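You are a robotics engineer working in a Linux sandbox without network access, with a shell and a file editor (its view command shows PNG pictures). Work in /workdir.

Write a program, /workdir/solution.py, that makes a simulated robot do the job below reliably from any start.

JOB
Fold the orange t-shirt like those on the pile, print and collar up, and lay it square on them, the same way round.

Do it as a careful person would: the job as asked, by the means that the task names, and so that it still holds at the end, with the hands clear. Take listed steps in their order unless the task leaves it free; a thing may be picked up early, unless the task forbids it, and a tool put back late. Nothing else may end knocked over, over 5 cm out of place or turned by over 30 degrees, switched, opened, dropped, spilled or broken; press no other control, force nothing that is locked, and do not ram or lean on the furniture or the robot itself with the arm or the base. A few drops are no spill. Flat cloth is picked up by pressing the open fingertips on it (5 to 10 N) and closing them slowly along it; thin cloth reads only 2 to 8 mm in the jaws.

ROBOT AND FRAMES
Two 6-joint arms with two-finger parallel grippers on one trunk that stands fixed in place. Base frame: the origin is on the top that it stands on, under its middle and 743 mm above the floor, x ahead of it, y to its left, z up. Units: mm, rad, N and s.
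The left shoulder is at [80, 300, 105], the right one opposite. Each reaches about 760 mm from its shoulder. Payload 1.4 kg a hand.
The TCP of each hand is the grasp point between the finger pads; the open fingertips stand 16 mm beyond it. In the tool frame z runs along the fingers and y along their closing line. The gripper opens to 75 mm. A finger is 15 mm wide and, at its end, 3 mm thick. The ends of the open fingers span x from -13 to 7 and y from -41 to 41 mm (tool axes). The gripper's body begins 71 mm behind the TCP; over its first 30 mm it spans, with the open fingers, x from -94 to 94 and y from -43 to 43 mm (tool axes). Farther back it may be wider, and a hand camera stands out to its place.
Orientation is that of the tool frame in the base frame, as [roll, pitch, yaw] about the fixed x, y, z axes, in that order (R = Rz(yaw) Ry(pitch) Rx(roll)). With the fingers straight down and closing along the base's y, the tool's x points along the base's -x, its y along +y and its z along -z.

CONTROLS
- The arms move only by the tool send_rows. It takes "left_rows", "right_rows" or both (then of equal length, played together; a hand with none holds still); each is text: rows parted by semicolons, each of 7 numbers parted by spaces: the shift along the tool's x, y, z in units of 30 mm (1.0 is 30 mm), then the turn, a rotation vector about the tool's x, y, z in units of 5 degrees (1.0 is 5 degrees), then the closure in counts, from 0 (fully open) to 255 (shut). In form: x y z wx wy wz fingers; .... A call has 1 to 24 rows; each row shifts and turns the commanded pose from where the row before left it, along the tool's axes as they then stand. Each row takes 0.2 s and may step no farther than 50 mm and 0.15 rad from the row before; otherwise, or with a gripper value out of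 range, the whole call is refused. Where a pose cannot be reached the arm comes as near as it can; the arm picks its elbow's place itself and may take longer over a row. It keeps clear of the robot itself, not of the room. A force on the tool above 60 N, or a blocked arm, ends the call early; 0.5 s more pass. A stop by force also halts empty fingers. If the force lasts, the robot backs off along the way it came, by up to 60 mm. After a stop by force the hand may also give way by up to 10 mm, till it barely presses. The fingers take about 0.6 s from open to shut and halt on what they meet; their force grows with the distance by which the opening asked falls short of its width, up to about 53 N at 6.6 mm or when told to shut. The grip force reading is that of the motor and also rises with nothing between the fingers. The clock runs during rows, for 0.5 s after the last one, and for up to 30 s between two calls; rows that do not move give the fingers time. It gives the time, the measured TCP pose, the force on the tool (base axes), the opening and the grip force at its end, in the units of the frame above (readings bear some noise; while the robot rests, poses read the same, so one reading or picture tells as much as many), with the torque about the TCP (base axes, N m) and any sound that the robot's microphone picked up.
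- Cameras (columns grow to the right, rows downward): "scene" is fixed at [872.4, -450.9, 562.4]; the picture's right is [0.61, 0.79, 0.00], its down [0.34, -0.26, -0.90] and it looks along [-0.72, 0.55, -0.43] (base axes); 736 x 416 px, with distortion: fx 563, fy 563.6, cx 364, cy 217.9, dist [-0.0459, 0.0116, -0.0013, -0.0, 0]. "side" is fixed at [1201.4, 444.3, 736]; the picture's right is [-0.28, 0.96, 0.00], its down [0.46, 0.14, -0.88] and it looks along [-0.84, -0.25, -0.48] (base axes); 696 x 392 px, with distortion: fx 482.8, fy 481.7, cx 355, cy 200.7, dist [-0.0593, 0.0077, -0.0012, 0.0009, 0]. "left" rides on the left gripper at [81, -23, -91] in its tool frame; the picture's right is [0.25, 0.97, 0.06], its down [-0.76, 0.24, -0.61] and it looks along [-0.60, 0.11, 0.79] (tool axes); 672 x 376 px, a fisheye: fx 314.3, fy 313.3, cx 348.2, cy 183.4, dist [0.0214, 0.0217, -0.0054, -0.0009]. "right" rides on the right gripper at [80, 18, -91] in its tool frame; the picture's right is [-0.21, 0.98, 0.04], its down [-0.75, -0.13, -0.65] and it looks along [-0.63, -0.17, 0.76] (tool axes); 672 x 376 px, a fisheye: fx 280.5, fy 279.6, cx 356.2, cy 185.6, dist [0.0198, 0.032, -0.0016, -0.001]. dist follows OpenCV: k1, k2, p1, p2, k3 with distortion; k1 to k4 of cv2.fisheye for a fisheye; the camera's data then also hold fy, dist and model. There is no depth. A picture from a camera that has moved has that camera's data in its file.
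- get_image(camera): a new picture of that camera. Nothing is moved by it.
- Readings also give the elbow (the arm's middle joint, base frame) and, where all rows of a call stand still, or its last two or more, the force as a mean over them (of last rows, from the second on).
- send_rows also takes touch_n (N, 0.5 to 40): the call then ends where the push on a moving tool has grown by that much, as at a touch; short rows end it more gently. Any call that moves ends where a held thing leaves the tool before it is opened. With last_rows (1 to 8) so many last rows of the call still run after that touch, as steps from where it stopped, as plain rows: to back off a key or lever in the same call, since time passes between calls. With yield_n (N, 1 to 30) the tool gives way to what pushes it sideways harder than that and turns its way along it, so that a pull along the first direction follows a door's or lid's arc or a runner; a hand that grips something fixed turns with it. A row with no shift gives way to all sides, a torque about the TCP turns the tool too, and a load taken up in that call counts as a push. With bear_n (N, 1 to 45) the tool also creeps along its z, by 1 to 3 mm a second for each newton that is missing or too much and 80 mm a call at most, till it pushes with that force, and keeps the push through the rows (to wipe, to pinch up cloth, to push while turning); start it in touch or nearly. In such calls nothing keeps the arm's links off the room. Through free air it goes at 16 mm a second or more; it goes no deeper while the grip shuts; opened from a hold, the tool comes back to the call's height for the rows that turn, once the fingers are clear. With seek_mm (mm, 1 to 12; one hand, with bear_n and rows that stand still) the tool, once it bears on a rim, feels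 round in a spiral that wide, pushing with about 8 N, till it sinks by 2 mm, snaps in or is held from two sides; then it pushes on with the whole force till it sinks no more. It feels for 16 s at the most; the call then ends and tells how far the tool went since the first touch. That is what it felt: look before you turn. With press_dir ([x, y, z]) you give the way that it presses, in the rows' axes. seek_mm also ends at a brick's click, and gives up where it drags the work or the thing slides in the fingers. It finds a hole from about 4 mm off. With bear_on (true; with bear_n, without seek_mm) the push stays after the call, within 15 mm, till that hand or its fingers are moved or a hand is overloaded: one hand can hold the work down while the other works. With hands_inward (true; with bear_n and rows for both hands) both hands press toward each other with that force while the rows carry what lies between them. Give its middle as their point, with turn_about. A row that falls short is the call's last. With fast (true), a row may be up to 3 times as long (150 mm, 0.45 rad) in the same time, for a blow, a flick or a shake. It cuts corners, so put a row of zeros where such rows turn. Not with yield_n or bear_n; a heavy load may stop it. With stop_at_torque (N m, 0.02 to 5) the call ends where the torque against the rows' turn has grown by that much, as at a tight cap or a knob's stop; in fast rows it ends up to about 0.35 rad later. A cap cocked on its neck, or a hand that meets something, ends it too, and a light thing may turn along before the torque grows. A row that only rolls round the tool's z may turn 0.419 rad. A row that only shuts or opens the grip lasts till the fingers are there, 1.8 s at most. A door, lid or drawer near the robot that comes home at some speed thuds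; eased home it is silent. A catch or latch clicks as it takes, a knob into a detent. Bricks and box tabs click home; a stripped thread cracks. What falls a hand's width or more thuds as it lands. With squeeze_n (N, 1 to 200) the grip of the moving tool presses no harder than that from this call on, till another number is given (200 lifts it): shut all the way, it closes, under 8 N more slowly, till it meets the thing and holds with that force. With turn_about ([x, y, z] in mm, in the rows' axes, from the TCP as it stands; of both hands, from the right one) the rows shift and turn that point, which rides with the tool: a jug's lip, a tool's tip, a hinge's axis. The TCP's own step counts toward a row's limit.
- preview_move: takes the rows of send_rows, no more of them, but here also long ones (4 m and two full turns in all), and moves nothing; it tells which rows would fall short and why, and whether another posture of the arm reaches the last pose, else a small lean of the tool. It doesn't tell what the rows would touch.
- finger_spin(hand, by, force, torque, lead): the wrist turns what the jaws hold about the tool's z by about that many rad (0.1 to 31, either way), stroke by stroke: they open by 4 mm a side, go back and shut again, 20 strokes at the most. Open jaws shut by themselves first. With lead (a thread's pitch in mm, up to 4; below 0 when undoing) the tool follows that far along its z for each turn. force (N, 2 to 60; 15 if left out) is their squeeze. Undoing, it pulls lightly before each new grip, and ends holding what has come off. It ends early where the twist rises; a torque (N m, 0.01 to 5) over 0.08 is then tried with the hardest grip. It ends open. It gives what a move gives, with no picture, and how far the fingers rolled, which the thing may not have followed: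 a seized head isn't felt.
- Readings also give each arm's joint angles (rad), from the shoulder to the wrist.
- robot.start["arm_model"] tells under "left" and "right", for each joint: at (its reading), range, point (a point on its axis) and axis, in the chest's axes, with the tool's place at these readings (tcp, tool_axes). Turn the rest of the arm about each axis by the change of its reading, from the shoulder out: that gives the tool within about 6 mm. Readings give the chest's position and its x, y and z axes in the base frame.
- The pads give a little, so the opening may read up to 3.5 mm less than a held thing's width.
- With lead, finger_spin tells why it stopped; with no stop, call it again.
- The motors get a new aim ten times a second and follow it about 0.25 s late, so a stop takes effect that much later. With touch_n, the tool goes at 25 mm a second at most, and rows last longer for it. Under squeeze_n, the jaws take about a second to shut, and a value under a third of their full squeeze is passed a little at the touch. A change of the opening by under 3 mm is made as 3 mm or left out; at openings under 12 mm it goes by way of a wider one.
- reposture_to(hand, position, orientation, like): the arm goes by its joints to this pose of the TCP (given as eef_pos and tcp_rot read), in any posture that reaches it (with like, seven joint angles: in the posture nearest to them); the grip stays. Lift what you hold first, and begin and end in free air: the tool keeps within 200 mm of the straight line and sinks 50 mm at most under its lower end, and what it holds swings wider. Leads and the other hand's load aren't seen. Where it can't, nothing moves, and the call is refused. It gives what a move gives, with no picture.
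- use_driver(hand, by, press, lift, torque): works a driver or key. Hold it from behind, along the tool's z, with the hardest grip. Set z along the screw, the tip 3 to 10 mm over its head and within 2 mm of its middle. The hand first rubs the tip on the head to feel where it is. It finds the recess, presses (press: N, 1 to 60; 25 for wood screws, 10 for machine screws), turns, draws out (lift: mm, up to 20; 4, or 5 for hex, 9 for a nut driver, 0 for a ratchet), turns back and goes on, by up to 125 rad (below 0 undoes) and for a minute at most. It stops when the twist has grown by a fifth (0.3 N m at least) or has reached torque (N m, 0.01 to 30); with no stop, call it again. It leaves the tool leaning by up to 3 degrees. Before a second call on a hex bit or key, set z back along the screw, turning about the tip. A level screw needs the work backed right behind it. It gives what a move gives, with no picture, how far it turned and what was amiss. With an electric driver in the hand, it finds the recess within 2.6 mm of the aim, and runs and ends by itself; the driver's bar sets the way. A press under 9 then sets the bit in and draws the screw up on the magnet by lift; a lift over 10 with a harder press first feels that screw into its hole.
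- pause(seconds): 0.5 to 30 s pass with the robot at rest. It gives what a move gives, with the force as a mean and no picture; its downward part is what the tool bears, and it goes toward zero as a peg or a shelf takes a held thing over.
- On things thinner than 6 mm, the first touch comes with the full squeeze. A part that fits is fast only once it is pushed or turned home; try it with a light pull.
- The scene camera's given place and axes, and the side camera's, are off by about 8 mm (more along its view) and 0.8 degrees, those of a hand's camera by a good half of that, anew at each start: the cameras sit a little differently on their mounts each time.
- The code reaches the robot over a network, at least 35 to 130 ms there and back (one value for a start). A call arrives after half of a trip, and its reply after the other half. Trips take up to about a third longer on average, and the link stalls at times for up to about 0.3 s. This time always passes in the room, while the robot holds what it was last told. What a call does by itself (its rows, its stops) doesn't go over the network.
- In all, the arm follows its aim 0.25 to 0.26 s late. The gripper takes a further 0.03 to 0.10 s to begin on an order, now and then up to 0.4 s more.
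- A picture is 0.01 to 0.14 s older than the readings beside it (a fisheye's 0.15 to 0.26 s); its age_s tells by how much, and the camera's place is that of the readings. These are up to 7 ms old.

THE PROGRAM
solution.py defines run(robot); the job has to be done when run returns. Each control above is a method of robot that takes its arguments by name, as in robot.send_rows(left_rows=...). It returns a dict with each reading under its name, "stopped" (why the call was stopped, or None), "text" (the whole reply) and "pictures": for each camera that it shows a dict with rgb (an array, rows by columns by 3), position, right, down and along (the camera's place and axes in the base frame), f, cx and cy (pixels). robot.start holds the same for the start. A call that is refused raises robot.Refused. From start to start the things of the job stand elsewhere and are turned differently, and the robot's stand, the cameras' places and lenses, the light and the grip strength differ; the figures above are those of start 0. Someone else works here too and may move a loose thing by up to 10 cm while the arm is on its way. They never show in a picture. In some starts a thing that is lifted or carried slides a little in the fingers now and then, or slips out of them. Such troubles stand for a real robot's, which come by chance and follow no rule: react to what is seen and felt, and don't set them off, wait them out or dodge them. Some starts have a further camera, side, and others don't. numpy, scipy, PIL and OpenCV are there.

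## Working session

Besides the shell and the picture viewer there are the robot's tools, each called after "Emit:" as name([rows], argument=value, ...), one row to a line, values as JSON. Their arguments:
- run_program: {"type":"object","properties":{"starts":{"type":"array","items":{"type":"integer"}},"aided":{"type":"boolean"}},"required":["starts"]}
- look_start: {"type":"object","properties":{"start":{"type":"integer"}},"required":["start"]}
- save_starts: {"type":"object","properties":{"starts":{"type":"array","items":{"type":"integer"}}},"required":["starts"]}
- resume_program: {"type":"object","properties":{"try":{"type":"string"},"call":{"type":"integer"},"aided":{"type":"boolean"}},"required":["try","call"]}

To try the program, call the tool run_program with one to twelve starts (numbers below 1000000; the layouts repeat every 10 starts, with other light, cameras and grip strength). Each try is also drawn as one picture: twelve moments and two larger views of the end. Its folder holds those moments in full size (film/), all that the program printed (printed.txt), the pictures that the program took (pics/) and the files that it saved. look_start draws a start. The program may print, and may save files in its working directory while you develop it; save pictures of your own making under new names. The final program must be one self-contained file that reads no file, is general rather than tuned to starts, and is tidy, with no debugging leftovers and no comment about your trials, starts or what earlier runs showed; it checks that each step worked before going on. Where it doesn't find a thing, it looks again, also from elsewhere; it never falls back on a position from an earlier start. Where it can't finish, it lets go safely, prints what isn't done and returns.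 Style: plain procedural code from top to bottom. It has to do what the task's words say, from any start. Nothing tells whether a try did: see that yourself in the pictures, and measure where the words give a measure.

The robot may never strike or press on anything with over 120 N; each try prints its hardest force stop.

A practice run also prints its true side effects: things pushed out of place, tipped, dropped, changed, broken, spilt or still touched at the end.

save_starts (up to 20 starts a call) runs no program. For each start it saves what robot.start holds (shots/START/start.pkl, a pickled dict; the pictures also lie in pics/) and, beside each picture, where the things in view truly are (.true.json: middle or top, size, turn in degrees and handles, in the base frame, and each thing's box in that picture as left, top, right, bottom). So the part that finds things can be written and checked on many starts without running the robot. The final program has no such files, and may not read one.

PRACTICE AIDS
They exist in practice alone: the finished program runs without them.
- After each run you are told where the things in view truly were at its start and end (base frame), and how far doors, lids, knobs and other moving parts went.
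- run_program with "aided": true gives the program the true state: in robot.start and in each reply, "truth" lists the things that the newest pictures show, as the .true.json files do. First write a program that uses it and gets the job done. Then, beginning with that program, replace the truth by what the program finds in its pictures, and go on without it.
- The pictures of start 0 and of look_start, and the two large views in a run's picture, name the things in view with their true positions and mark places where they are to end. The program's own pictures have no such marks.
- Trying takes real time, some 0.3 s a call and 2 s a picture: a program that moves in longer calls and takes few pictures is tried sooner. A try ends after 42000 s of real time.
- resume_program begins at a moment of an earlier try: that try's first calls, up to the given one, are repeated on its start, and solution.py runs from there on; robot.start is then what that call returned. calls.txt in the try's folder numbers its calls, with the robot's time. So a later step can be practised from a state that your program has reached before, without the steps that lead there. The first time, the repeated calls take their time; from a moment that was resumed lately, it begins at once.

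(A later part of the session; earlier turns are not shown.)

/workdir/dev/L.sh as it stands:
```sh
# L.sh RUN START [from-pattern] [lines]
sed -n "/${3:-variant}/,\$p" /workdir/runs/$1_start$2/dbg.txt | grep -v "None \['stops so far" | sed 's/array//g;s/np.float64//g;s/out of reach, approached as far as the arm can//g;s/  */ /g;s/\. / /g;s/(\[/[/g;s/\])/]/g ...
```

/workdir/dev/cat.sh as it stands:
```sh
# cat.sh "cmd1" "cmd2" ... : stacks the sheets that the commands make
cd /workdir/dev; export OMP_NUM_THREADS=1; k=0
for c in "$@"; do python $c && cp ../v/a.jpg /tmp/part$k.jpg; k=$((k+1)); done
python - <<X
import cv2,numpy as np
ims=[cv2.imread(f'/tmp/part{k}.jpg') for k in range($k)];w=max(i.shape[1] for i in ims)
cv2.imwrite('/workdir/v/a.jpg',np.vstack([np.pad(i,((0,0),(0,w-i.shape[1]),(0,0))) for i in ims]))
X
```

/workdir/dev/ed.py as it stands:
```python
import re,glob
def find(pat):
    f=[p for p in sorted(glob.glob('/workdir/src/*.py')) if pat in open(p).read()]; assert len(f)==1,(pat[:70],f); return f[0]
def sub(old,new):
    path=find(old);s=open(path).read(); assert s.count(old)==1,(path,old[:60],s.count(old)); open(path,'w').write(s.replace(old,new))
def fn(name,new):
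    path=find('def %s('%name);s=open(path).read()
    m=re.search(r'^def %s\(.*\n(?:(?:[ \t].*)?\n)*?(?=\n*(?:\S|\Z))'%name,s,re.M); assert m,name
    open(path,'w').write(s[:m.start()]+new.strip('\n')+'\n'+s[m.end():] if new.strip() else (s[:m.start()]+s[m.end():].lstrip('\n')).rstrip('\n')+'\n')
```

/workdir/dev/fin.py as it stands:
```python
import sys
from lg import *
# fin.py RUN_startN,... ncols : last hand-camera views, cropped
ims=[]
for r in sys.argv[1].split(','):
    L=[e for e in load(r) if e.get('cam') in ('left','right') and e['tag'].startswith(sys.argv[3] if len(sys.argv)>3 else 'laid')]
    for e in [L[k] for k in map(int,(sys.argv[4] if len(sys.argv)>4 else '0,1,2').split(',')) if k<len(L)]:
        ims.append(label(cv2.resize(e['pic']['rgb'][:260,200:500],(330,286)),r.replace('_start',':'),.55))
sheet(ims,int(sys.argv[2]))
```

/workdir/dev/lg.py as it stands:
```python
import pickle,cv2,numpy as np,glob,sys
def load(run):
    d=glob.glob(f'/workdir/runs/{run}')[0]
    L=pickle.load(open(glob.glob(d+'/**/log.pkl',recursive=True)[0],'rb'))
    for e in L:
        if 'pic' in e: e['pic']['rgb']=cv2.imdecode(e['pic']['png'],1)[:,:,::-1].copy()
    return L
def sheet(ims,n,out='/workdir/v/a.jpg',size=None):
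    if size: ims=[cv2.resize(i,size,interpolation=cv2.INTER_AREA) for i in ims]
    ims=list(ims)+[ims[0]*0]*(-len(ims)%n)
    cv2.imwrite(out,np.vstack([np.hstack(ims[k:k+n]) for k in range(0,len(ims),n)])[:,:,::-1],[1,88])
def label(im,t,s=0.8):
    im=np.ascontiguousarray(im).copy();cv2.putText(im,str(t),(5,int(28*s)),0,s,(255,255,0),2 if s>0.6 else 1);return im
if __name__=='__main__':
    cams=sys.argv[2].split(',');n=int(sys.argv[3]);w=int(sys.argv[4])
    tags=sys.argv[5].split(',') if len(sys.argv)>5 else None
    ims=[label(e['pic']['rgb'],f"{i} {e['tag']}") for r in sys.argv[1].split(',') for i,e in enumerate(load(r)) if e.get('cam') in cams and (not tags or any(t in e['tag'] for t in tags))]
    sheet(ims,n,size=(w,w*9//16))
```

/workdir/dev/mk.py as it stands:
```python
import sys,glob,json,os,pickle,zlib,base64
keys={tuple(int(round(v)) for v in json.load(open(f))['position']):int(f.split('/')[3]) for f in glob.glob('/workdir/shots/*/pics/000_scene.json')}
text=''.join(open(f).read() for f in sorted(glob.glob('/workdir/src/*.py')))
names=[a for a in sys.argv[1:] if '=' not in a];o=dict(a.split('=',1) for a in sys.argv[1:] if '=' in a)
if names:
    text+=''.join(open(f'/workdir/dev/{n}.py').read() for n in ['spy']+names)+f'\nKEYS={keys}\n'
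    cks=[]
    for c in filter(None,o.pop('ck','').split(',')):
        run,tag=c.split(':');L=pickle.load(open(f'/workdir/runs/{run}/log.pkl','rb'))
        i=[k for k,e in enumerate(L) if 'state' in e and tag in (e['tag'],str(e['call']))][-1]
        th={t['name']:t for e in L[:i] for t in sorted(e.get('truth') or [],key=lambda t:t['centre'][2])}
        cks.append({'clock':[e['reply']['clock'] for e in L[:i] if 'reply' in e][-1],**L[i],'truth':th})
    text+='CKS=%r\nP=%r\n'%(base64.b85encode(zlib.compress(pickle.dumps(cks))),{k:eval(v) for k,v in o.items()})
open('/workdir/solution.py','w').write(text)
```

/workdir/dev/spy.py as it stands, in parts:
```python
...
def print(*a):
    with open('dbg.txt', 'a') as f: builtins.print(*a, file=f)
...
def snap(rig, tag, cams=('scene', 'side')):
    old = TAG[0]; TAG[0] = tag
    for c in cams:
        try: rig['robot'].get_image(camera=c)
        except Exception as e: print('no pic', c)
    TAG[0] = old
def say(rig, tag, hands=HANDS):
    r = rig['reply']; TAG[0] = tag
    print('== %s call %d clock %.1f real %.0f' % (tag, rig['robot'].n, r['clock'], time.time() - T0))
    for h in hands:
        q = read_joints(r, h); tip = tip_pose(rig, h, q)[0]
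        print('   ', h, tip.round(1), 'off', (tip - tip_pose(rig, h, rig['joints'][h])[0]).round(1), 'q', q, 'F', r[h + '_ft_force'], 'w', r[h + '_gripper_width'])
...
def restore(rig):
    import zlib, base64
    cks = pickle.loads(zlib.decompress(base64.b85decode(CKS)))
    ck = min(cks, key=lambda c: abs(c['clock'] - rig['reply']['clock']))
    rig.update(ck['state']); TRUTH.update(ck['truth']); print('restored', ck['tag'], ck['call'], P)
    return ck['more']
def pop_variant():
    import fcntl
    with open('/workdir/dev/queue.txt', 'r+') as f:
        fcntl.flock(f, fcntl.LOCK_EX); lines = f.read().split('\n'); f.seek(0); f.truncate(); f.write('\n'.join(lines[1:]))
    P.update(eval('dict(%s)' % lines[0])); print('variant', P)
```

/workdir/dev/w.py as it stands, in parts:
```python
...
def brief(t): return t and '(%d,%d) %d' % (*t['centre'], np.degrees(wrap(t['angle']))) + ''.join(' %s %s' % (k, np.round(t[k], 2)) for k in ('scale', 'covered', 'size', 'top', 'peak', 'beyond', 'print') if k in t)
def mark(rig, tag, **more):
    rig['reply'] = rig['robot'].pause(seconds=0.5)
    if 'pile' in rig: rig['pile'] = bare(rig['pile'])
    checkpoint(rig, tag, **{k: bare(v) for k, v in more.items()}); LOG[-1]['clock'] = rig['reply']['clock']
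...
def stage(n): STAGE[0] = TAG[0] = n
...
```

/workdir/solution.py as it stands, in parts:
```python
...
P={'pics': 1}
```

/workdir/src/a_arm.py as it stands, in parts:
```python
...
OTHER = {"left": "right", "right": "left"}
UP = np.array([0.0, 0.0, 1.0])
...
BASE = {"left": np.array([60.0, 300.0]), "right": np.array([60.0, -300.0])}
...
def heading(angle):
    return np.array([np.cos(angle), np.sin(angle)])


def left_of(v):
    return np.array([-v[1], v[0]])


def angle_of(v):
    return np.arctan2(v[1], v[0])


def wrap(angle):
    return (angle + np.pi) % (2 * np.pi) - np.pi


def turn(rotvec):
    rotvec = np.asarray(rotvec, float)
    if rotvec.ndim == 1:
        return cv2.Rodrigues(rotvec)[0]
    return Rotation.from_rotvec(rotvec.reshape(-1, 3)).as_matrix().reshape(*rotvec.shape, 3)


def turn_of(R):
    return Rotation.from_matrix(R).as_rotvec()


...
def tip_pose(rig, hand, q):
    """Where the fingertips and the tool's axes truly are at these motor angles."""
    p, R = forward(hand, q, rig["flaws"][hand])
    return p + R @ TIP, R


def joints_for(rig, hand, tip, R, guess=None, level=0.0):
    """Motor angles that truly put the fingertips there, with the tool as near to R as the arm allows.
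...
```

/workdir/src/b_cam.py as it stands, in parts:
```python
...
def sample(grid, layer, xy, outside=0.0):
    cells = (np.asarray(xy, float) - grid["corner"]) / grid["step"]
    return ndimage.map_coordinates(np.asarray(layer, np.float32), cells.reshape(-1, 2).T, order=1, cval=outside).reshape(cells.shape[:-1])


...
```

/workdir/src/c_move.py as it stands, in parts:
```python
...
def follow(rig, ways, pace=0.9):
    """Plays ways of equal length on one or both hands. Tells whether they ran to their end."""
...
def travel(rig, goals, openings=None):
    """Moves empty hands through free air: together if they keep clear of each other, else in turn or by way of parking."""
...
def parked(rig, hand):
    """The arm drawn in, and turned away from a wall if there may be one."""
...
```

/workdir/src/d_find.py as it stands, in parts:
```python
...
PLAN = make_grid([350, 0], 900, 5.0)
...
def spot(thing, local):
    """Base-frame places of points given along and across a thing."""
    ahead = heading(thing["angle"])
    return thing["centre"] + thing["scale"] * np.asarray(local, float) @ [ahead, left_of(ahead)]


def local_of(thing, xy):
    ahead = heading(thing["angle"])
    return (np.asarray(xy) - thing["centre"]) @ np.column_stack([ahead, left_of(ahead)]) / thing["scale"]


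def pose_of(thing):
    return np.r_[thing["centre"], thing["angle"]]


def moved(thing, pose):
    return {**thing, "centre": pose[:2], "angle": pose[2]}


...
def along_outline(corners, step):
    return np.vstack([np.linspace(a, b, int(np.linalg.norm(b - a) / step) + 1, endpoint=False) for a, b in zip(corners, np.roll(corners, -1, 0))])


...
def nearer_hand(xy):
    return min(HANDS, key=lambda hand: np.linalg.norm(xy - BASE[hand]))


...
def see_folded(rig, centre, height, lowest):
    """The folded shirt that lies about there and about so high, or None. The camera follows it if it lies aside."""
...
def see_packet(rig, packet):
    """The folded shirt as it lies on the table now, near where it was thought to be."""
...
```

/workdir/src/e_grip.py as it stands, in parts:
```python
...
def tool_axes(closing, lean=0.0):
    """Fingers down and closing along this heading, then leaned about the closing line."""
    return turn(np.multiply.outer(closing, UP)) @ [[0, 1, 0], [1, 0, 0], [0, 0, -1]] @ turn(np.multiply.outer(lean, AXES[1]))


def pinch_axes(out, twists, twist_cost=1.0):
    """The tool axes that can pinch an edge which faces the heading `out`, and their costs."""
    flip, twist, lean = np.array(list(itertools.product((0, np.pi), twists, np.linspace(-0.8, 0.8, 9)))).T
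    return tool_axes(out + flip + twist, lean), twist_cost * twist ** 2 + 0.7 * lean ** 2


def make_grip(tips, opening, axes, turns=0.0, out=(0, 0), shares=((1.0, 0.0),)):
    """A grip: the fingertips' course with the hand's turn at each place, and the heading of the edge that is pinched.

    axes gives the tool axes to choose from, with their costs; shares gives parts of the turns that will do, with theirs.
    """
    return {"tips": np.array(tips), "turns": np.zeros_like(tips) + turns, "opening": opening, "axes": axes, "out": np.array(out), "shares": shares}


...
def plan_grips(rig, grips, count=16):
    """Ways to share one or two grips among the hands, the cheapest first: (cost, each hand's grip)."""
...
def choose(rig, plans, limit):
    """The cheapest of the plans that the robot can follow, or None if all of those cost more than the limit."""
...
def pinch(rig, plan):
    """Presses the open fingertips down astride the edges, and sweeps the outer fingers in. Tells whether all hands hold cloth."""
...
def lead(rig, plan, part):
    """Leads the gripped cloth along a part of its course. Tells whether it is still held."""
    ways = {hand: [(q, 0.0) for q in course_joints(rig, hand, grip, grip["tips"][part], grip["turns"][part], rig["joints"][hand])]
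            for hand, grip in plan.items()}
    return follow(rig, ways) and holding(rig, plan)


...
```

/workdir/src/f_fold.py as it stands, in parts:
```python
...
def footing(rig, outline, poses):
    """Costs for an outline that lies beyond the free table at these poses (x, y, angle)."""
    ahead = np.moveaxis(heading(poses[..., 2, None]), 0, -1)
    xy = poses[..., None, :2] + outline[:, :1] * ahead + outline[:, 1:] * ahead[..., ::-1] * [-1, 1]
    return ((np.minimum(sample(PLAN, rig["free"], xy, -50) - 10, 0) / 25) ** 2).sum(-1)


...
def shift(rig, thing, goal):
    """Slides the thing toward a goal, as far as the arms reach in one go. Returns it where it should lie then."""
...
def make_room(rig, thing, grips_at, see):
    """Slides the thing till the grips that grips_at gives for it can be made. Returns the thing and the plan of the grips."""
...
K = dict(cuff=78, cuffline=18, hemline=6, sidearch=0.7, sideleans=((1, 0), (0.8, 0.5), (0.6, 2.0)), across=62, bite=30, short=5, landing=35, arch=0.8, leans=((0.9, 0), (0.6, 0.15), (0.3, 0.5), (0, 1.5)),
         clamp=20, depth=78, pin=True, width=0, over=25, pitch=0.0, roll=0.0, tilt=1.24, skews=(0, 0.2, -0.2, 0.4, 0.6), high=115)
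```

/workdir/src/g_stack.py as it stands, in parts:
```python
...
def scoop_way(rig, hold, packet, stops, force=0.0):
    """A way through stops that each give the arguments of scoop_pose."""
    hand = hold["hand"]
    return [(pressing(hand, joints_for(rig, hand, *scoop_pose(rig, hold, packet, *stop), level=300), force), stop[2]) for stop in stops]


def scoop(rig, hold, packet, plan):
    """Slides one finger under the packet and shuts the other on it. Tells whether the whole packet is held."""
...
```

View /workdir/v/a.jpg

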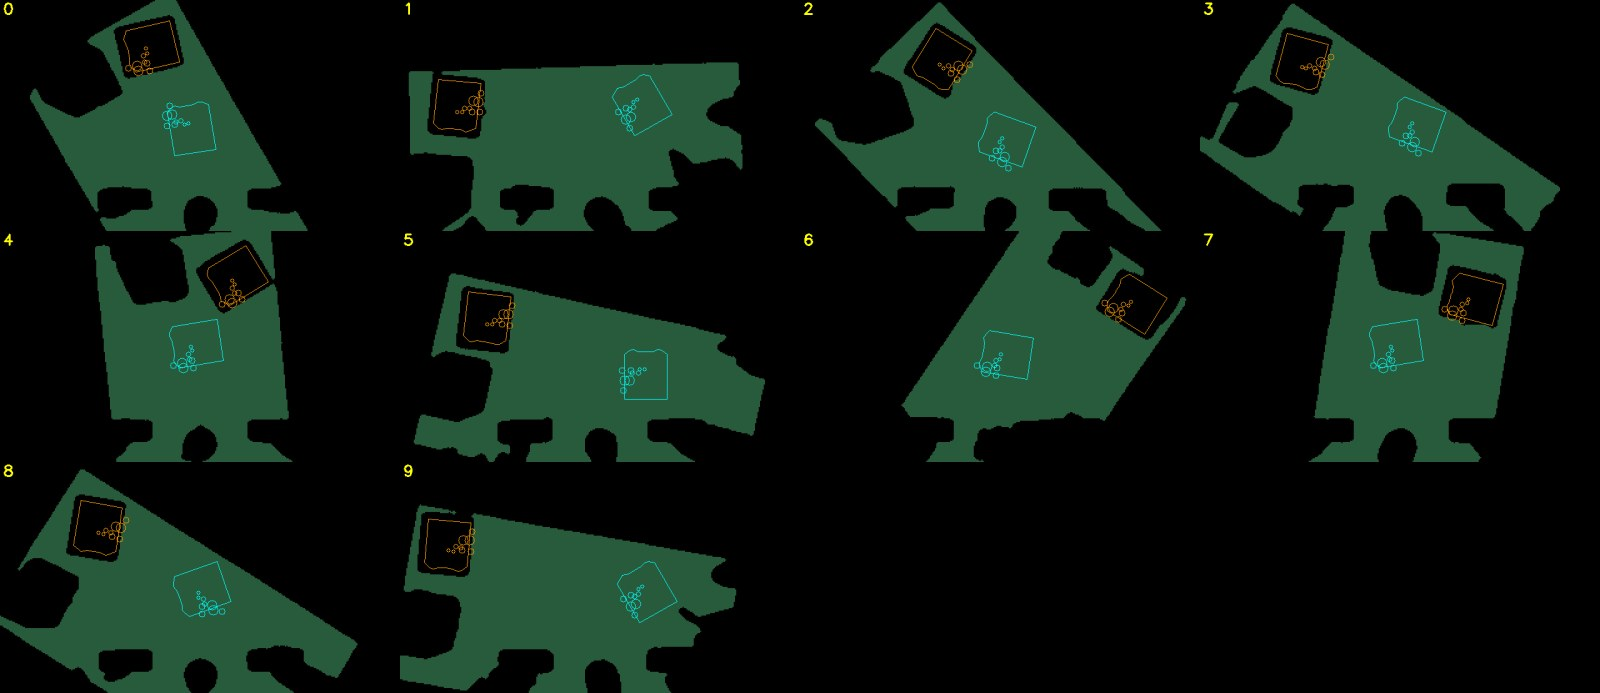

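```bash
cd /workdir/dev && cat > e11.py <<'E'

def scoop_pose(rig, hold, packet, back, height, opening, ahead=0.0, pitch=0.0):
    out = packet["angle"] + hold["out"]
    R = turn(np.r_[left_of(heading(packet['angle'])), 0] * pitch) @ turn(np.r_[left_of(heading(out)), 0] * K["tilt"]) @ tool_axes(out + hold["flip"])
    lower = np.r_[spot(packet, hold["at"] + [ahead, 0]) + back * heading(out), rig["table"] + 3 + height]
    return lower + R[:, 1] * (1 if hold['flip'] else -1) * opening / 2, R
def scoop_grips(rig, hold, packet):
    poses = [scoop_pose(rig, hold, packet, *stop) for stop in ((K["depth"] + 25, 20, 75), (40, 20, 75), (0, 20, 75), (0, 80, 0))]
    under = make_grip([tip for tip, _ in poses], 75, (poses[0][1][None], np.zeros(1)))
    at = np.r_[spot(packet, P.get('pinat', (55, -40))), rig["table"] + 14]
    return [{**under, "hand": hold["hand"]}, make_grip([at], 70, pinch_axes(packet["angle"], np.arange(4) * np.pi / 4, 0))][:1 + K["pin"]]
def main(rig):
    packet = restore(rig)['packet']; pop_variant(); K.update(P); rig['unsettled'] = set()
    pile = rig['pile']; top = pile['top']; hand = nearer_hand(pile['centre']); other = OTHER[hand]; psi = P['psi']; th = P['th']
    hold = dict(hand=hand, flip=np.pi, out=np.pi + psi, at=np.array([P['deep'] - packet['size'][0] / 2, P.get('past', -10)]))
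    K['depth'] = P['deep'] / np.cos(psi)
    print(scoop_pose(rig, hold, packet, 0, 0, 75))
    packet, plan = make_room(rig, packet, lambda placed: scoop_grips(rig, hold, placed), see_packet)
    scoop(rig, hold, packet, plan)
    travel(rig, {other: parked(rig, other)})
    cams = [hand, 'scene', 'side']
    def at(thing, ahead, h, pitch, opening=0): return scoop_way(rig, hold, thing, [(0, h, opening, ahead, pitch)])
    follow(rig, {hand: at(packet, 5, 55, th / 4) + at(packet, 20, 90, th / 2) + at(packet, 50, 150, th) + at(packet, 60, top + 190, th)}, 0.5); snap(rig, 'x up', cams); say(rig, 'up', [hand])
    way = []; ahead, h = P['down'][0]
    R0 = scoop_pose(rig, hold, {**pile, 'angle': 0.0}, 0, 0, 0, 0, th)[1]
    for q in np.linspace(rig['joints'][hand], at(pile, ahead, top + h, th)[0][0], 11)[1:]:
        tip, R = tip_pose(rig, hand, q); G = R @ R0.T
        way += at({"centre": tip[:2], "angle": np.arctan2(G[1, 0] - G[0, 1], G[0, 0] + G[1, 1]), "scale": 0.0}, 0, top + h, th)
    follow(rig, {hand: way}, 0.7)
    for ahead, h in P['down']:
        follow(rig, {hand: at(pile, ahead, top + h, th)}, 0.4); snap(rig, 'x %d %d' % (ahead, h), cams); say(rig, 'down', [hand])
    follow(rig, {hand: at(pile, ahead - 12, top + h, th, 22) + at(pile, ahead - 32, top + h + 5, th, 42) + at(pile, ahead - 50, top + h + 20, th, 42) + at(pile, ahead - 70, top + h + 45, th, 42) + at(pile, ahead - 70, top + h + 90, th, 42)}, 0.6)
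    snap(rig, 'x out', cams); say(rig, 'out', [hand])
    stage('laid')
    see_folded(rig, rig["pile"]["centre"], rig["pile"]["top"] + 28, rig["pile"]["top"] + 3)
E
cat > queue.txt <<'E'
psi=-0.78,th=1.33,deep=60
psi=-0.78,th=1.33,deep=60
E
python mk.py w e11 ck=020_start28:packet,020_start21:packet,020_start18:packet,020_start14:packet,020_start24:packet,020_start12:packet 'down=[(160,190),(160,120),(90,65),(13,25)]'
```

```text
(no output)
```

Emit:
resume_program(try="020_start28", call=238, aided=true)

```text
start 28: the program ran to its end; ended at 420 s after 86 calls; force stops 0; side effects: none; picture: runs/029_start28/film.png
truly, at the start (base frame, mm): orange club t-shirt middle [321.0, 184.0, -6.0], its own corners (two of the hem, then the upper outer ends) [[575.0, 197.0, -6.0], [409.0, -55.0, -6.0], [109.0, 47.0, -5.0], [363.0, 432.0, -5.0]], the middle of its top edge [170.0, 283.0, -6.0], 100% lying open; folded club t-shirt middle [587.0, 413.0, 33.0]; folded club t-shirt middle [583.0, 410.0, 14.0]; shirt board middle [583.0, 411.0, -2.0], turned 81.0 degrees; shirt basket middle [332.0, 605.0, 25.0], turned 64.0 degrees
truly, at the end (base frame, mm): orange club t-shirt middle [570.0, 415.0, 61.0], its own corners (two of the hem, then the upper outer ends) [[462.0, 387.0, 42.0], [530.0, 441.0, 44.0], [569.0, 417.0, 55.0], [559.0, 411.0, 52.0]], the middle of its top edge [483.0, 445.0, 88.0], 26% lying open; folded club t-shirt middle [587.0, 413.0, 33.0]; folded club t-shirt middle [583.0, 410.0, 13.0]; shirt board middle [583.0, 411.0, -2.0], turned 81.0 degrees; shirt basket middle [332.0, 605.0, 25.0], turned 64.0 degrees
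```

Emit:
resume_program(try="020_start21", call=208, aided=true)

```text
start 21: the program ran to its end; ended at 373 s after 65 calls; force stops 0; side effects: none; picture: runs/030_start21/film.png
truly, at the start (base frame, mm): orange club t-shirt middle [317.0, 246.0, -3.0], its own corners (two of the hem, then the upper outer ends) [[100.0, 114.0, -4.0], [126.0, 414.0, -3.0], [438.0, 466.0, -2.0], [398.0, 7.0, -2.0]], the middle of its top edge [497.0, 230.0, -4.0], 100% lying open; folded club t-shirt middle [428.0, 577.0, 35.0]; folded club t-shirt middle [425.0, 574.0, 16.0]; shirt board middle [425.0, 575.0, 0.0], turned 84.0 degrees; shirt basket middle [119.0, 616.0, 27.0], turned 87.0 degrees
truly, at the end (base frame, mm): orange club t-shirt middle [412.0, 584.0, 62.0], its own corners (two of the hem, then the upper outer ends) [[298.0, 538.0, 36.0], [348.0, 633.0, 46.0], [401.0, 556.0, 59.0], [430.0, 605.0, 50.0]], the middle of its top edge [313.0, 605.0, 58.0], 27% lying open; folded club t-shirt middle [429.0, 577.0, 35.0]; folded club t-shirt middle [425.0, 574.0, 16.0]; shirt board middle [425.0, 575.0, 0.0], turned 84.0 degrees; shirt basket middle [119.0, 616.0, 27.0], turned 87.0 degrees
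```

```bash
cd /workdir/dev && bash -f cat.sh "fin.py 029_start28,030_start21 6 laid" "crop.py 029:28 x* 6 330 scene 200" "crop.py 029:28 x* 6 330 side 200" "crop.py 030:21 x* 6 330 side 200" "crop.py 030:21 x* 6 330 left 200"; W=170 bash L.sh 030 21 variant 40 | grep -v "^ \[" | tail -24
```

```text
choose 112.6 limit 0.9 None
choose 0.0 limit 4.0 [(0.0)], {'left': ([453., 59.], [1., 0., 0.], [ 0., 0., -1.])})
slide None
== slid seen call 16 clock 323.4 real 564
 (374,-16) 16 scale 1.0 size [190.96 185.73] top 27.53 peak 40.65 beyond 2.99 print 2511.0
best place 0.1 (374,-16) 16 sca
choose 0.1 limit 1.4 [(0.1)], {'left': ([257., 11.], [ 0.29, -0.16, 0.95], [ 0.83, -0.45, -0.32]), 'right': ([438., -39.], [-0.88, 0.48, 0 ], [ 0., 0., -1.])})
CHECKPOINT scoop 18
== scooped call 25 clock 340.2 real 625
 left [343.3 -36.5 20.4] off [ 1.3 -0.6 2.1] q [-1.19 0.46 2.48 -0.94 -0.63 1.26] F [-0.1, -0.6, 0.0] w 7.8
== up call 34 clock 348.2 real 700
 left [400.1 -18.3 240.4] off [0.5 1 0.1] q [-0.58 0.53 0.69 1.4 0.6 0.74] F [-2.8, 0.5, -2.6] w 7.5
== down call 40 clock 356.3 real 774
 left [297.6 597.9 235.5] off [-1.4 -0.8 -4.8] q [ 0.8 -0.01 1.44 1.02 -0.28 -0.38] F [0.4, -0.2, -1.7] w 7.5
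== down call 44 clock 357.9 real 798
 left [298.5 596.8 166.4] off [-0.6 -1.9 -3.8] q [ 0.79 -0.07 1.77 0.75 -0.28 -0.38] F [0.6, 1.2, 0.6] w 7.5
== down call 48 clock 359.7 real 826
 left [365.7 590.7 116.8] off [-3.1 -1.8 1.6] q [ 0.64 0.11 1.78 0.58 -0.38 -0.51] F [0.8, 0.3, 0.2] w 7.5
== down call 52 clock 361.5 real 855
 left [440 585 74.1] off [-5.5 -0.9 -1.2] q [ 0.52 0.38 1.61 0.56 -0.45 -0.62] F [-1.6, -0.5, -0.3] w 7.5
== out call 56 clock 363.7 real 874
 left [493.3 585.6 168 ] off [-2 -0.7 2.7] q [ 0.46 0.59 0.93 1.03 -0.48 -0.68] F [-1.3, -0.7, -0.8] w 42.5
== laid seen call 65 clock 372.8 real 882
 (403,585) 171 scale 1.0 size [207.28 187.02] top 80.01 peak 105.43 beyond 11.22 print 3172.5
```

View /workdir/v/a.jpg

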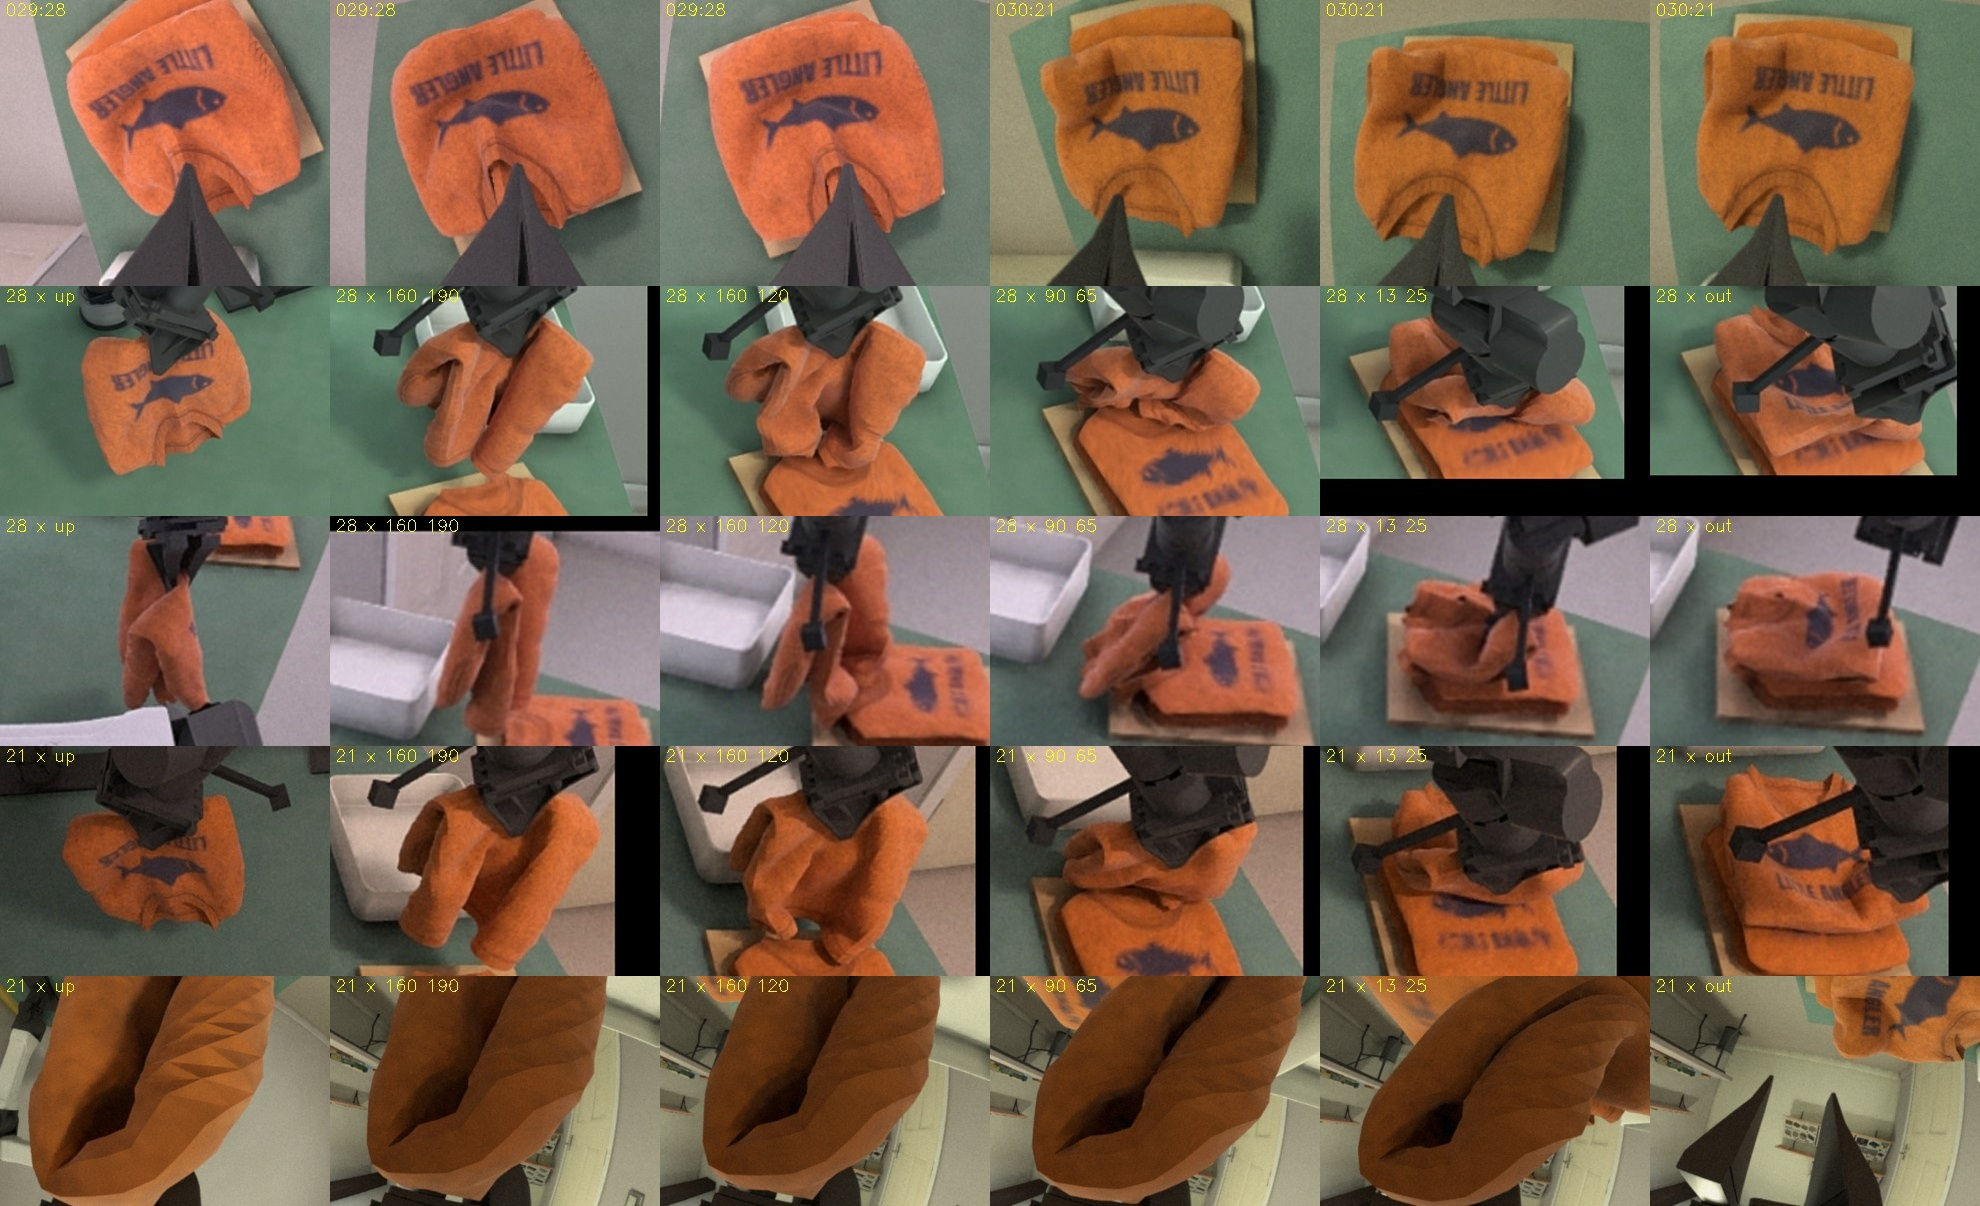

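```bash
cd /workdir/dev && grep -n pause ../runs/030_start21/calls.txt | tail -9 | cut -c1-80; grep CHECKPOINT ../runs/029_start28/dbg.txt; python - <<'E'
s=open('e11.py').read()
s=s.replace("at(packet, 5, 55, th / 4) + at(packet, 20, 90, th / 2) + at(packet, 50, 150, th) + at(packet, 60, top + 190, th)","sum([at(packet, *s) for s in P['up']], [])")
s=s.replace("    packet, plan = make_room(rig, packet, lambda placed: scoop_grips(rig, hold, placed), see_packet)\n","    plan = choose(rig, plan_grips(rig, scoop_grips(rig, hold, packet)), 12)\n    if not plan: packet, plan = make_room(rig, packet, lambda placed: scoop_grips(rig, hold, placed), see_packet)\n")
s=s.replace("cams = [hand, 'scene', 'side']","cams = ['scene', 'side']")
open('e11.py','w').write(s)
E
```

```text
206:206 300.8 s pause
208:208 302.8 s pause
217:217 317.9 s pause
220:220 320.6 s pause
223:223 323.4 s pause
226:226 325.6 s pause
266:266 367.3 s pause
269:269 370.0 s pause
272:272 372.8 s pause
CHECKPOINT scoop 40
```

```bash
cd /workdir/dev && cat > queue.txt <<'E'
past=-25,up=[(10,50,.4),(60,90,1.2),(140,105,1.6),(230,120,1.6),(260,190,1.4),(240,250,1.33)]
past=-25,up=[(10,50,.4),(60,90,1.2),(140,105,1.6),(230,120,1.6),(260,190,1.4),(240,250,1.33)]
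past=-25,up=[(5,55,.3),(20,90,.7),(50,150,1.33),(60,250,1.33)]
E
python mk.py w e11 ck=029_start28:scoop,030_start21:scoop 'down=[(210,205),(130,125),(50,50),(-15,25)]' psi=-0.78 th=1.33 deep=60
```

```text
(no output)
```

Emit:
resume_program(try="029_start28", call=278, aided=true)

```text
start 28: the program ran to its end; ended at 424 s after 42 calls; force stops 0; side effects: none; picture: runs/031_start28/film.png
truly, at the start (base frame, mm): orange club t-shirt middle [321.0, 184.0, -6.0], its own corners (two of the hem, then the upper outer ends) [[575.0, 197.0, -6.0], [409.0, -55.0, -6.0], [109.0, 47.0, -5.0], [363.0, 432.0, -5.0]], the middle of its top edge [170.0, 283.0, -6.0], 100% lying open; folded club t-shirt middle [587.0, 413.0, 33.0]; folded club t-shirt middle [583.0, 410.0, 14.0]; shirt board middle [583.0, 411.0, -2.0], turned 81.0 degrees; shirt basket middle [332.0, 605.0, 25.0], turned 64.0 degrees
truly, at the end (base frame, mm): orange club t-shirt middle [575.0, 437.0, 56.0], its own corners (two of the hem, then the upper outer ends) [[461.0, 406.0, 23.0], [527.0, 545.0, 32.0], [588.0, 426.0, 48.0], [452.0, 367.0, 7.0]], the middle of its top edge [511.0, 471.0, 65.0], 29% lying open; folded club t-shirt middle [587.0, 413.0, 33.0]; folded club t-shirt middle [583.0, 410.0, 13.0]; shirt board middle [583.0, 411.0, -2.0], turned 81.0 degrees; shirt basket middle [332.0, 605.0, 25.0], turned 64.0 degrees
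```

Emit:
resume_program(try="030_start21", call=226, aided=true)

```text
start 21: the program ran to its end; ended at 377 s after 43 calls; force stops 0; side effects: none; picture: runs/032_start21/film.png
truly, at the start (base frame, mm): orange club t-shirt middle [317.0, 246.0, -3.0], its own corners (two of the hem, then the upper outer ends) [[100.0, 114.0, -4.0], [126.0, 414.0, -3.0], [438.0, 466.0, -2.0], [398.0, 7.0, -2.0]], the middle of its top edge [497.0, 230.0, -4.0], 100% lying open; folded club t-shirt middle [428.0, 577.0, 35.0]; folded club t-shirt middle [425.0, 574.0, 16.0]; shirt board middle [425.0, 575.0, 0.0], turned 84.0 degrees; shirt basket middle [119.0, 616.0, 27.0], turned 87.0 degrees
truly, at the end (base frame, mm): orange club t-shirt middle [443.0, 585.0, 59.0], its own corners (two of the hem, then the upper outer ends) [[310.0, 547.0, 22.0], [383.0, 679.0, 50.0], [425.0, 562.0, 61.0], [467.0, 599.0, 50.0]], the middle of its top edge [353.0, 629.0, 64.0], 31% lying open; folded club t-shirt middle [429.0, 577.0, 35.0]; folded club t-shirt middle [425.0, 574.0, 16.0]; shirt board middle [425.0, 575.0, 0.0], turned 84.0 degrees; shirt basket middle [119.0, 616.0, 27.0], turned 87.0 degrees
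```

Emit:
resume_program(try="030_start21", call=226, aided=true)

```text
start 21: the program ran to its end; ended at 375 s after 43 calls; force stops 0; side effects: none; picture: runs/033_start21/film.png
truly, at the start (base frame, mm): orange club t-shirt middle [317.0, 246.0, -3.0], its own corners (two of the hem, then the upper outer ends) [[100.0, 114.0, -4.0], [126.0, 414.0, -3.0], [438.0, 466.0, -2.0], [398.0, 7.0, -2.0]], the middle of its top edge [497.0, 230.0, -4.0], 100% lying open; folded club t-shirt middle [428.0, 577.0, 35.0]; folded club t-shirt middle [425.0, 574.0, 16.0]; shirt board middle [425.0, 575.0, 0.0], turned 84.0 degrees; shirt basket middle [119.0, 616.0, 27.0], turned 87.0 degrees
truly, at the end (base frame, mm): orange club t-shirt middle [447.0, 585.0, 56.0], its own corners (two of the hem, then the upper outer ends) [[312.0, 525.0, 32.0], [396.0, 704.0, 42.0], [426.0, 560.0, 55.0], [469.0, 597.0, 50.0]], the middle of its top edge [352.0, 630.0, 49.0], 34% lying open; folded club t-shirt middle [429.0, 577.0, 35.0]; folded club t-shirt middle [425.0, 574.0, 16.0]; shirt board middle [425.0, 575.0, 0.0], turned 84.0 degrees; shirt basket middle [119.0, 616.0, 27.0], turned 87.0 degrees
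```

```bash
cd /workdir/dev && bash -f cat.sh "fin.py 031_start28,032_start21,033_start21 6 laid 0,2" "crop.py 031:28 x* 6 330 scene 200" "crop.py 031:28 x* 6 330 side 200" "crop.py 032:21 x* 6 330 side 200" "crop.py 033:21 x* 6 330 side 200"; for r in 031_start28 032_start21 033_start21; do tail -1 ../runs/$r/dbg.txt; done
```

```text
    (577,434) -113 scale 1.0 size [192.61 178.08] top 86.63 peak 99.53 beyond 30.2 print 2479.5
    (426,586) 59 scale 1.0 size [216.87 191.88] top 78.32 peak 91.96 beyond 13.48 print 733.5
    (422,577) -113 scale 1.0 size [217.48 195.77] top 77.92 peak 87.7 beyond 7.92 print 1683.0
```

View /workdir/v/a.jpg

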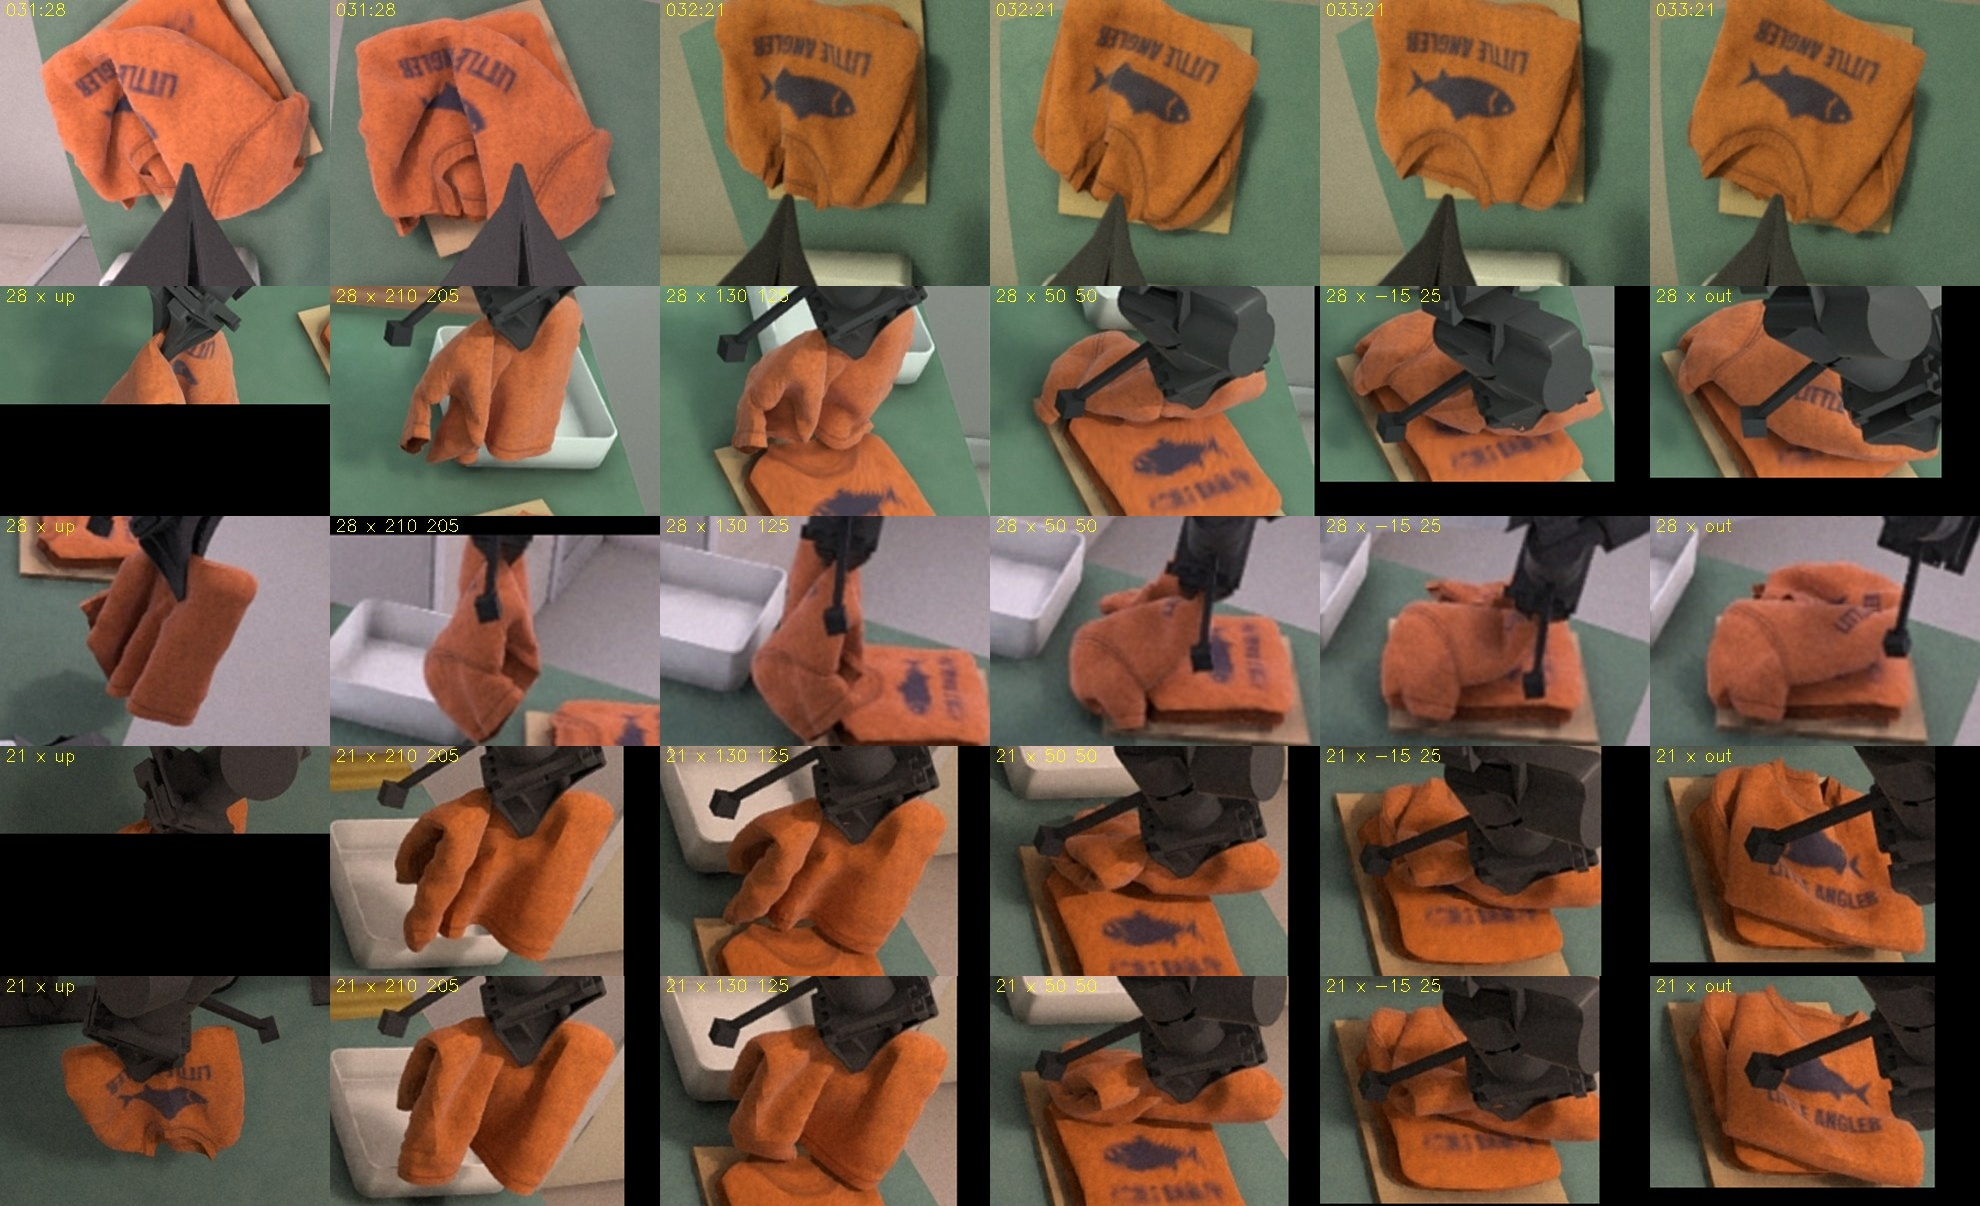

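```bash
cd /workdir/dev && python - <<'E'
from ed import *
fn('pinch_joints','''
def pinch_joints(rig, hand, grip, opening, height):
    """Motor angles at which the inner finger stands over the grip's place, whatever the opening, and the lower one so high."""
    R = grip["R"]
    span = R[:, 1] * np.sign(R[:2, 1] @ grip["out"]) * max(opening - 5, 0)
    return joints_for(rig, hand, grip["tips"][0] + np.r_[span[:2], abs(span[2])] / 2 + height * UP, R, level=300)
''')
E
cat > e12.py <<'E'

def haul_course(rig, packet):
    pile = rig['pile']; half = packet['size'][1] / 2; ell = 2 * half - K['hb']
    ends = [spot(t, (K['ha'], half)) for t in (packet, pile)]
    dirs = [-left_of(heading(t['angle'])) for t in (packet, pile)]
    span = np.linalg.norm(ends[1] - ends[0])
    from scipy.interpolate import CubicHermiteSpline
    curve = CubicHermiteSpline([0, span], ends, dirs)
    top = pile['top']; H = top + K['lift']
    gone = np.r_[0, 0, 0, np.linspace(10, span, 14)]
    heights = np.r_[1, 0.3 * H, 0.6 * H, np.interp(span - gone[3:], [0, K['low'], K['hi'], 200], [top + K['end'], top + K['end'] + 5, H, 0.9 * H])]
    d = curve(gone, 1); d /= np.linalg.norm(d, axis=1, keepdims=True)
    reach = np.interp(span - gone, [K['low'], K['hi']], [1, 0]) * (ell + K['more']) + np.interp(span - gone, [K['low'], K['hi']], [0, 1]) * np.sqrt(ell ** 2 - np.minimum(heights, 0.9 * ell) ** 2)
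    return np.c_[curve(gone) + reach[:, None] * d, rig['table'] + heights], wrap(np.arctan2(d[:, 1], d[:, 0]) - angle_of(dirs[0])), dirs[0], span
def haul_grips(rig, packet):
    hand = nearer_hand(rig['pile']['centre'])
    tips, yaws, out, span = haul_course(rig, packet)
    away = tips[:, :2] - BASE[hand]; r = np.linalg.norm(away, axis=1)
    lean = np.maximum(r - max(r[0], 450), 0) / 270
    turns = turn_of(turn(np.c_[away[:, 1], -away[:, 0], 0 * r] * (lean / r)[:, None]) @ turn(np.outer(yaws, UP)))
    axes, costs = pinch_axes(angle_of(out), (0,))
    axes = np.concatenate([turn(np.r_[left_of(out), 0] * s) @ axes for s, _ in K['slants']]); costs = np.concatenate([costs + c for _, c in K['slants']])
    costs = costs + 2 * np.abs(np.diff(yaws)).sum() ** 2 + (span / 400) ** 2
    return [{**make_grip(tips, K['ho'], (axes, costs), turns, out), 'hand': hand}]
def haul_cost(rig, packet):
    toe = spot(packet, (K['ha'], K['hb'] - K['ho'] - 12 - packet['size'][1] / 2))
    return (min(sample(PLAN, rig['free'], toe[None], -50)[0] - 10, 0) / 8) ** 2 + footing(rig, along_outline(packet['outline'], 45), pose_of(packet)) + plan_grips(rig, haul_grips(rig, packet), 4)[0][0]
K.update(hb=32, ho=60, ha=10, lift=55, low=40, hi=115, end=20, more=0, slants=((0.2, 0), (0.1, 0.5), (0, 2)))
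def main(rig):
    packet = restore(rig)['packet']; pop_variant(); K.update(P); rig['unsettled'] = set()
    pile = rig['pile']
    places = [moved(packet, np.r_[spot(pile, (u, v)), packet['angle'] + wrap(pile['angle'] - a - packet['angle'])]) for u in range(-30, 181, 30) for v in range(220, 341, 20) for a in np.arctan2(u, v) * np.array([1, 1.5, 2])]
    costs = [haul_cost(rig, p) for p in places]; goal = places[np.argmin(costs)]
    print('goal', brief(goal), local_of(pile, goal['centre']), min(costs))
    for attempt in range(5):
        print('cost', haul_cost(rig, packet))
        if haul_cost(rig, packet) < min(costs) + P.get('slack', 0.5) + 0.3 * attempt: break
        goal['angle'] = packet['angle'] + wrap(goal['angle'] - packet['angle'])
        packet = see_packet(rig, shift(rig, packet, goal))
    mark(rig, 'haul', packet=packet)
    plans = plan_grips(rig, haul_grips(rig, packet)); plan = choose(rig, plans, 99) or plans[0][1]
    (hand, grip), = plan.items(); cams = ['scene', 'side', hand]
    pinch(rig, plan); snap(rig, 'x pinch', cams)
    v = local_of(pile, grip['tips'][:, :2])[:, 1]; cuts = [0] + [int((v > x).sum()) for x in (95, 40, -20)] + [99]
    for a, b in zip(cuts, cuts[1:]):
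        if len(grip['tips'][a:b]): lead(rig, plan, slice(a, b))
        snap(rig, 'x %d' % b, cams)
    q = rig['joints'][hand]; tip, R = tip_pose(rig, hand, q); on = np.r_[-left_of(heading(pile['angle'])), 0]
    follow(rig, {hand: [(joints_for(rig, hand, tip + a * on + z * UP, R, q), w) for a, z, w in ((5, 1, 18), (14, 4, 34), (26, 14, 40), (38, 32, 40), (44, 60, 40), (30, 100, 40))]}, 0.6)
    snap(rig, 'x out', cams)
    stage('laid')
    see_folded(rig, rig["pile"]["centre"], rig["pile"]["top"] + 28, rig["pile"]["top"] + 3)
E
printf '\n\n\n\n' > queue.txt
python mk.py w e12 ck=020_start28:packet,020_start21:packet,020_start18:packet,020_start14:packet,020_start24:packet,020_start12:packet
```

```text
(no output)
```

Emit:
resume_program(try="020_start28", call=238, aided=true)

```text
start 28: the program ran to its end; ended at 380 s after 54 calls; force stops 0; side effects: none; picture: runs/034_start28/film.png
truly, at the start (base frame, mm): orange club t-shirt middle [321.0, 184.0, -6.0], its own corners (two of the hem, then the upper outer ends) [[575.0, 197.0, -6.0], [409.0, -55.0, -6.0], [109.0, 47.0, -5.0], [363.0, 432.0, -5.0]], the middle of its top edge [170.0, 283.0, -6.0], 100% lying open; folded club t-shirt middle [587.0, 413.0, 33.0]; folded club t-shirt middle [583.0, 410.0, 14.0]; shirt board middle [583.0, 411.0, -2.0], turned 81.0 degrees; shirt basket middle [332.0, 605.0, 25.0], turned 64.0 degrees
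truly, at the end (base frame, mm): orange club t-shirt middle [600.0, 391.0, 41.0], its own corners (two of the hem, then the upper outer ends) [[501.0, 375.0, 43.0], [519.0, 437.0, 53.0], [590.0, 383.0, 50.0], [592.0, 375.0, 39.0]], the middle of its top edge [504.0, 398.0, 52.0], 29% lying open; folded club t-shirt middle [588.0, 461.0, 33.0]; shirt board middle [583.0, 411.0, -2.0], turned 81.0 degrees; folded club t-shirt middle [584.0, 453.0, 13.0]; shirt basket middle [332.0, 605.0, 25.0], turned 64.0 degrees
```

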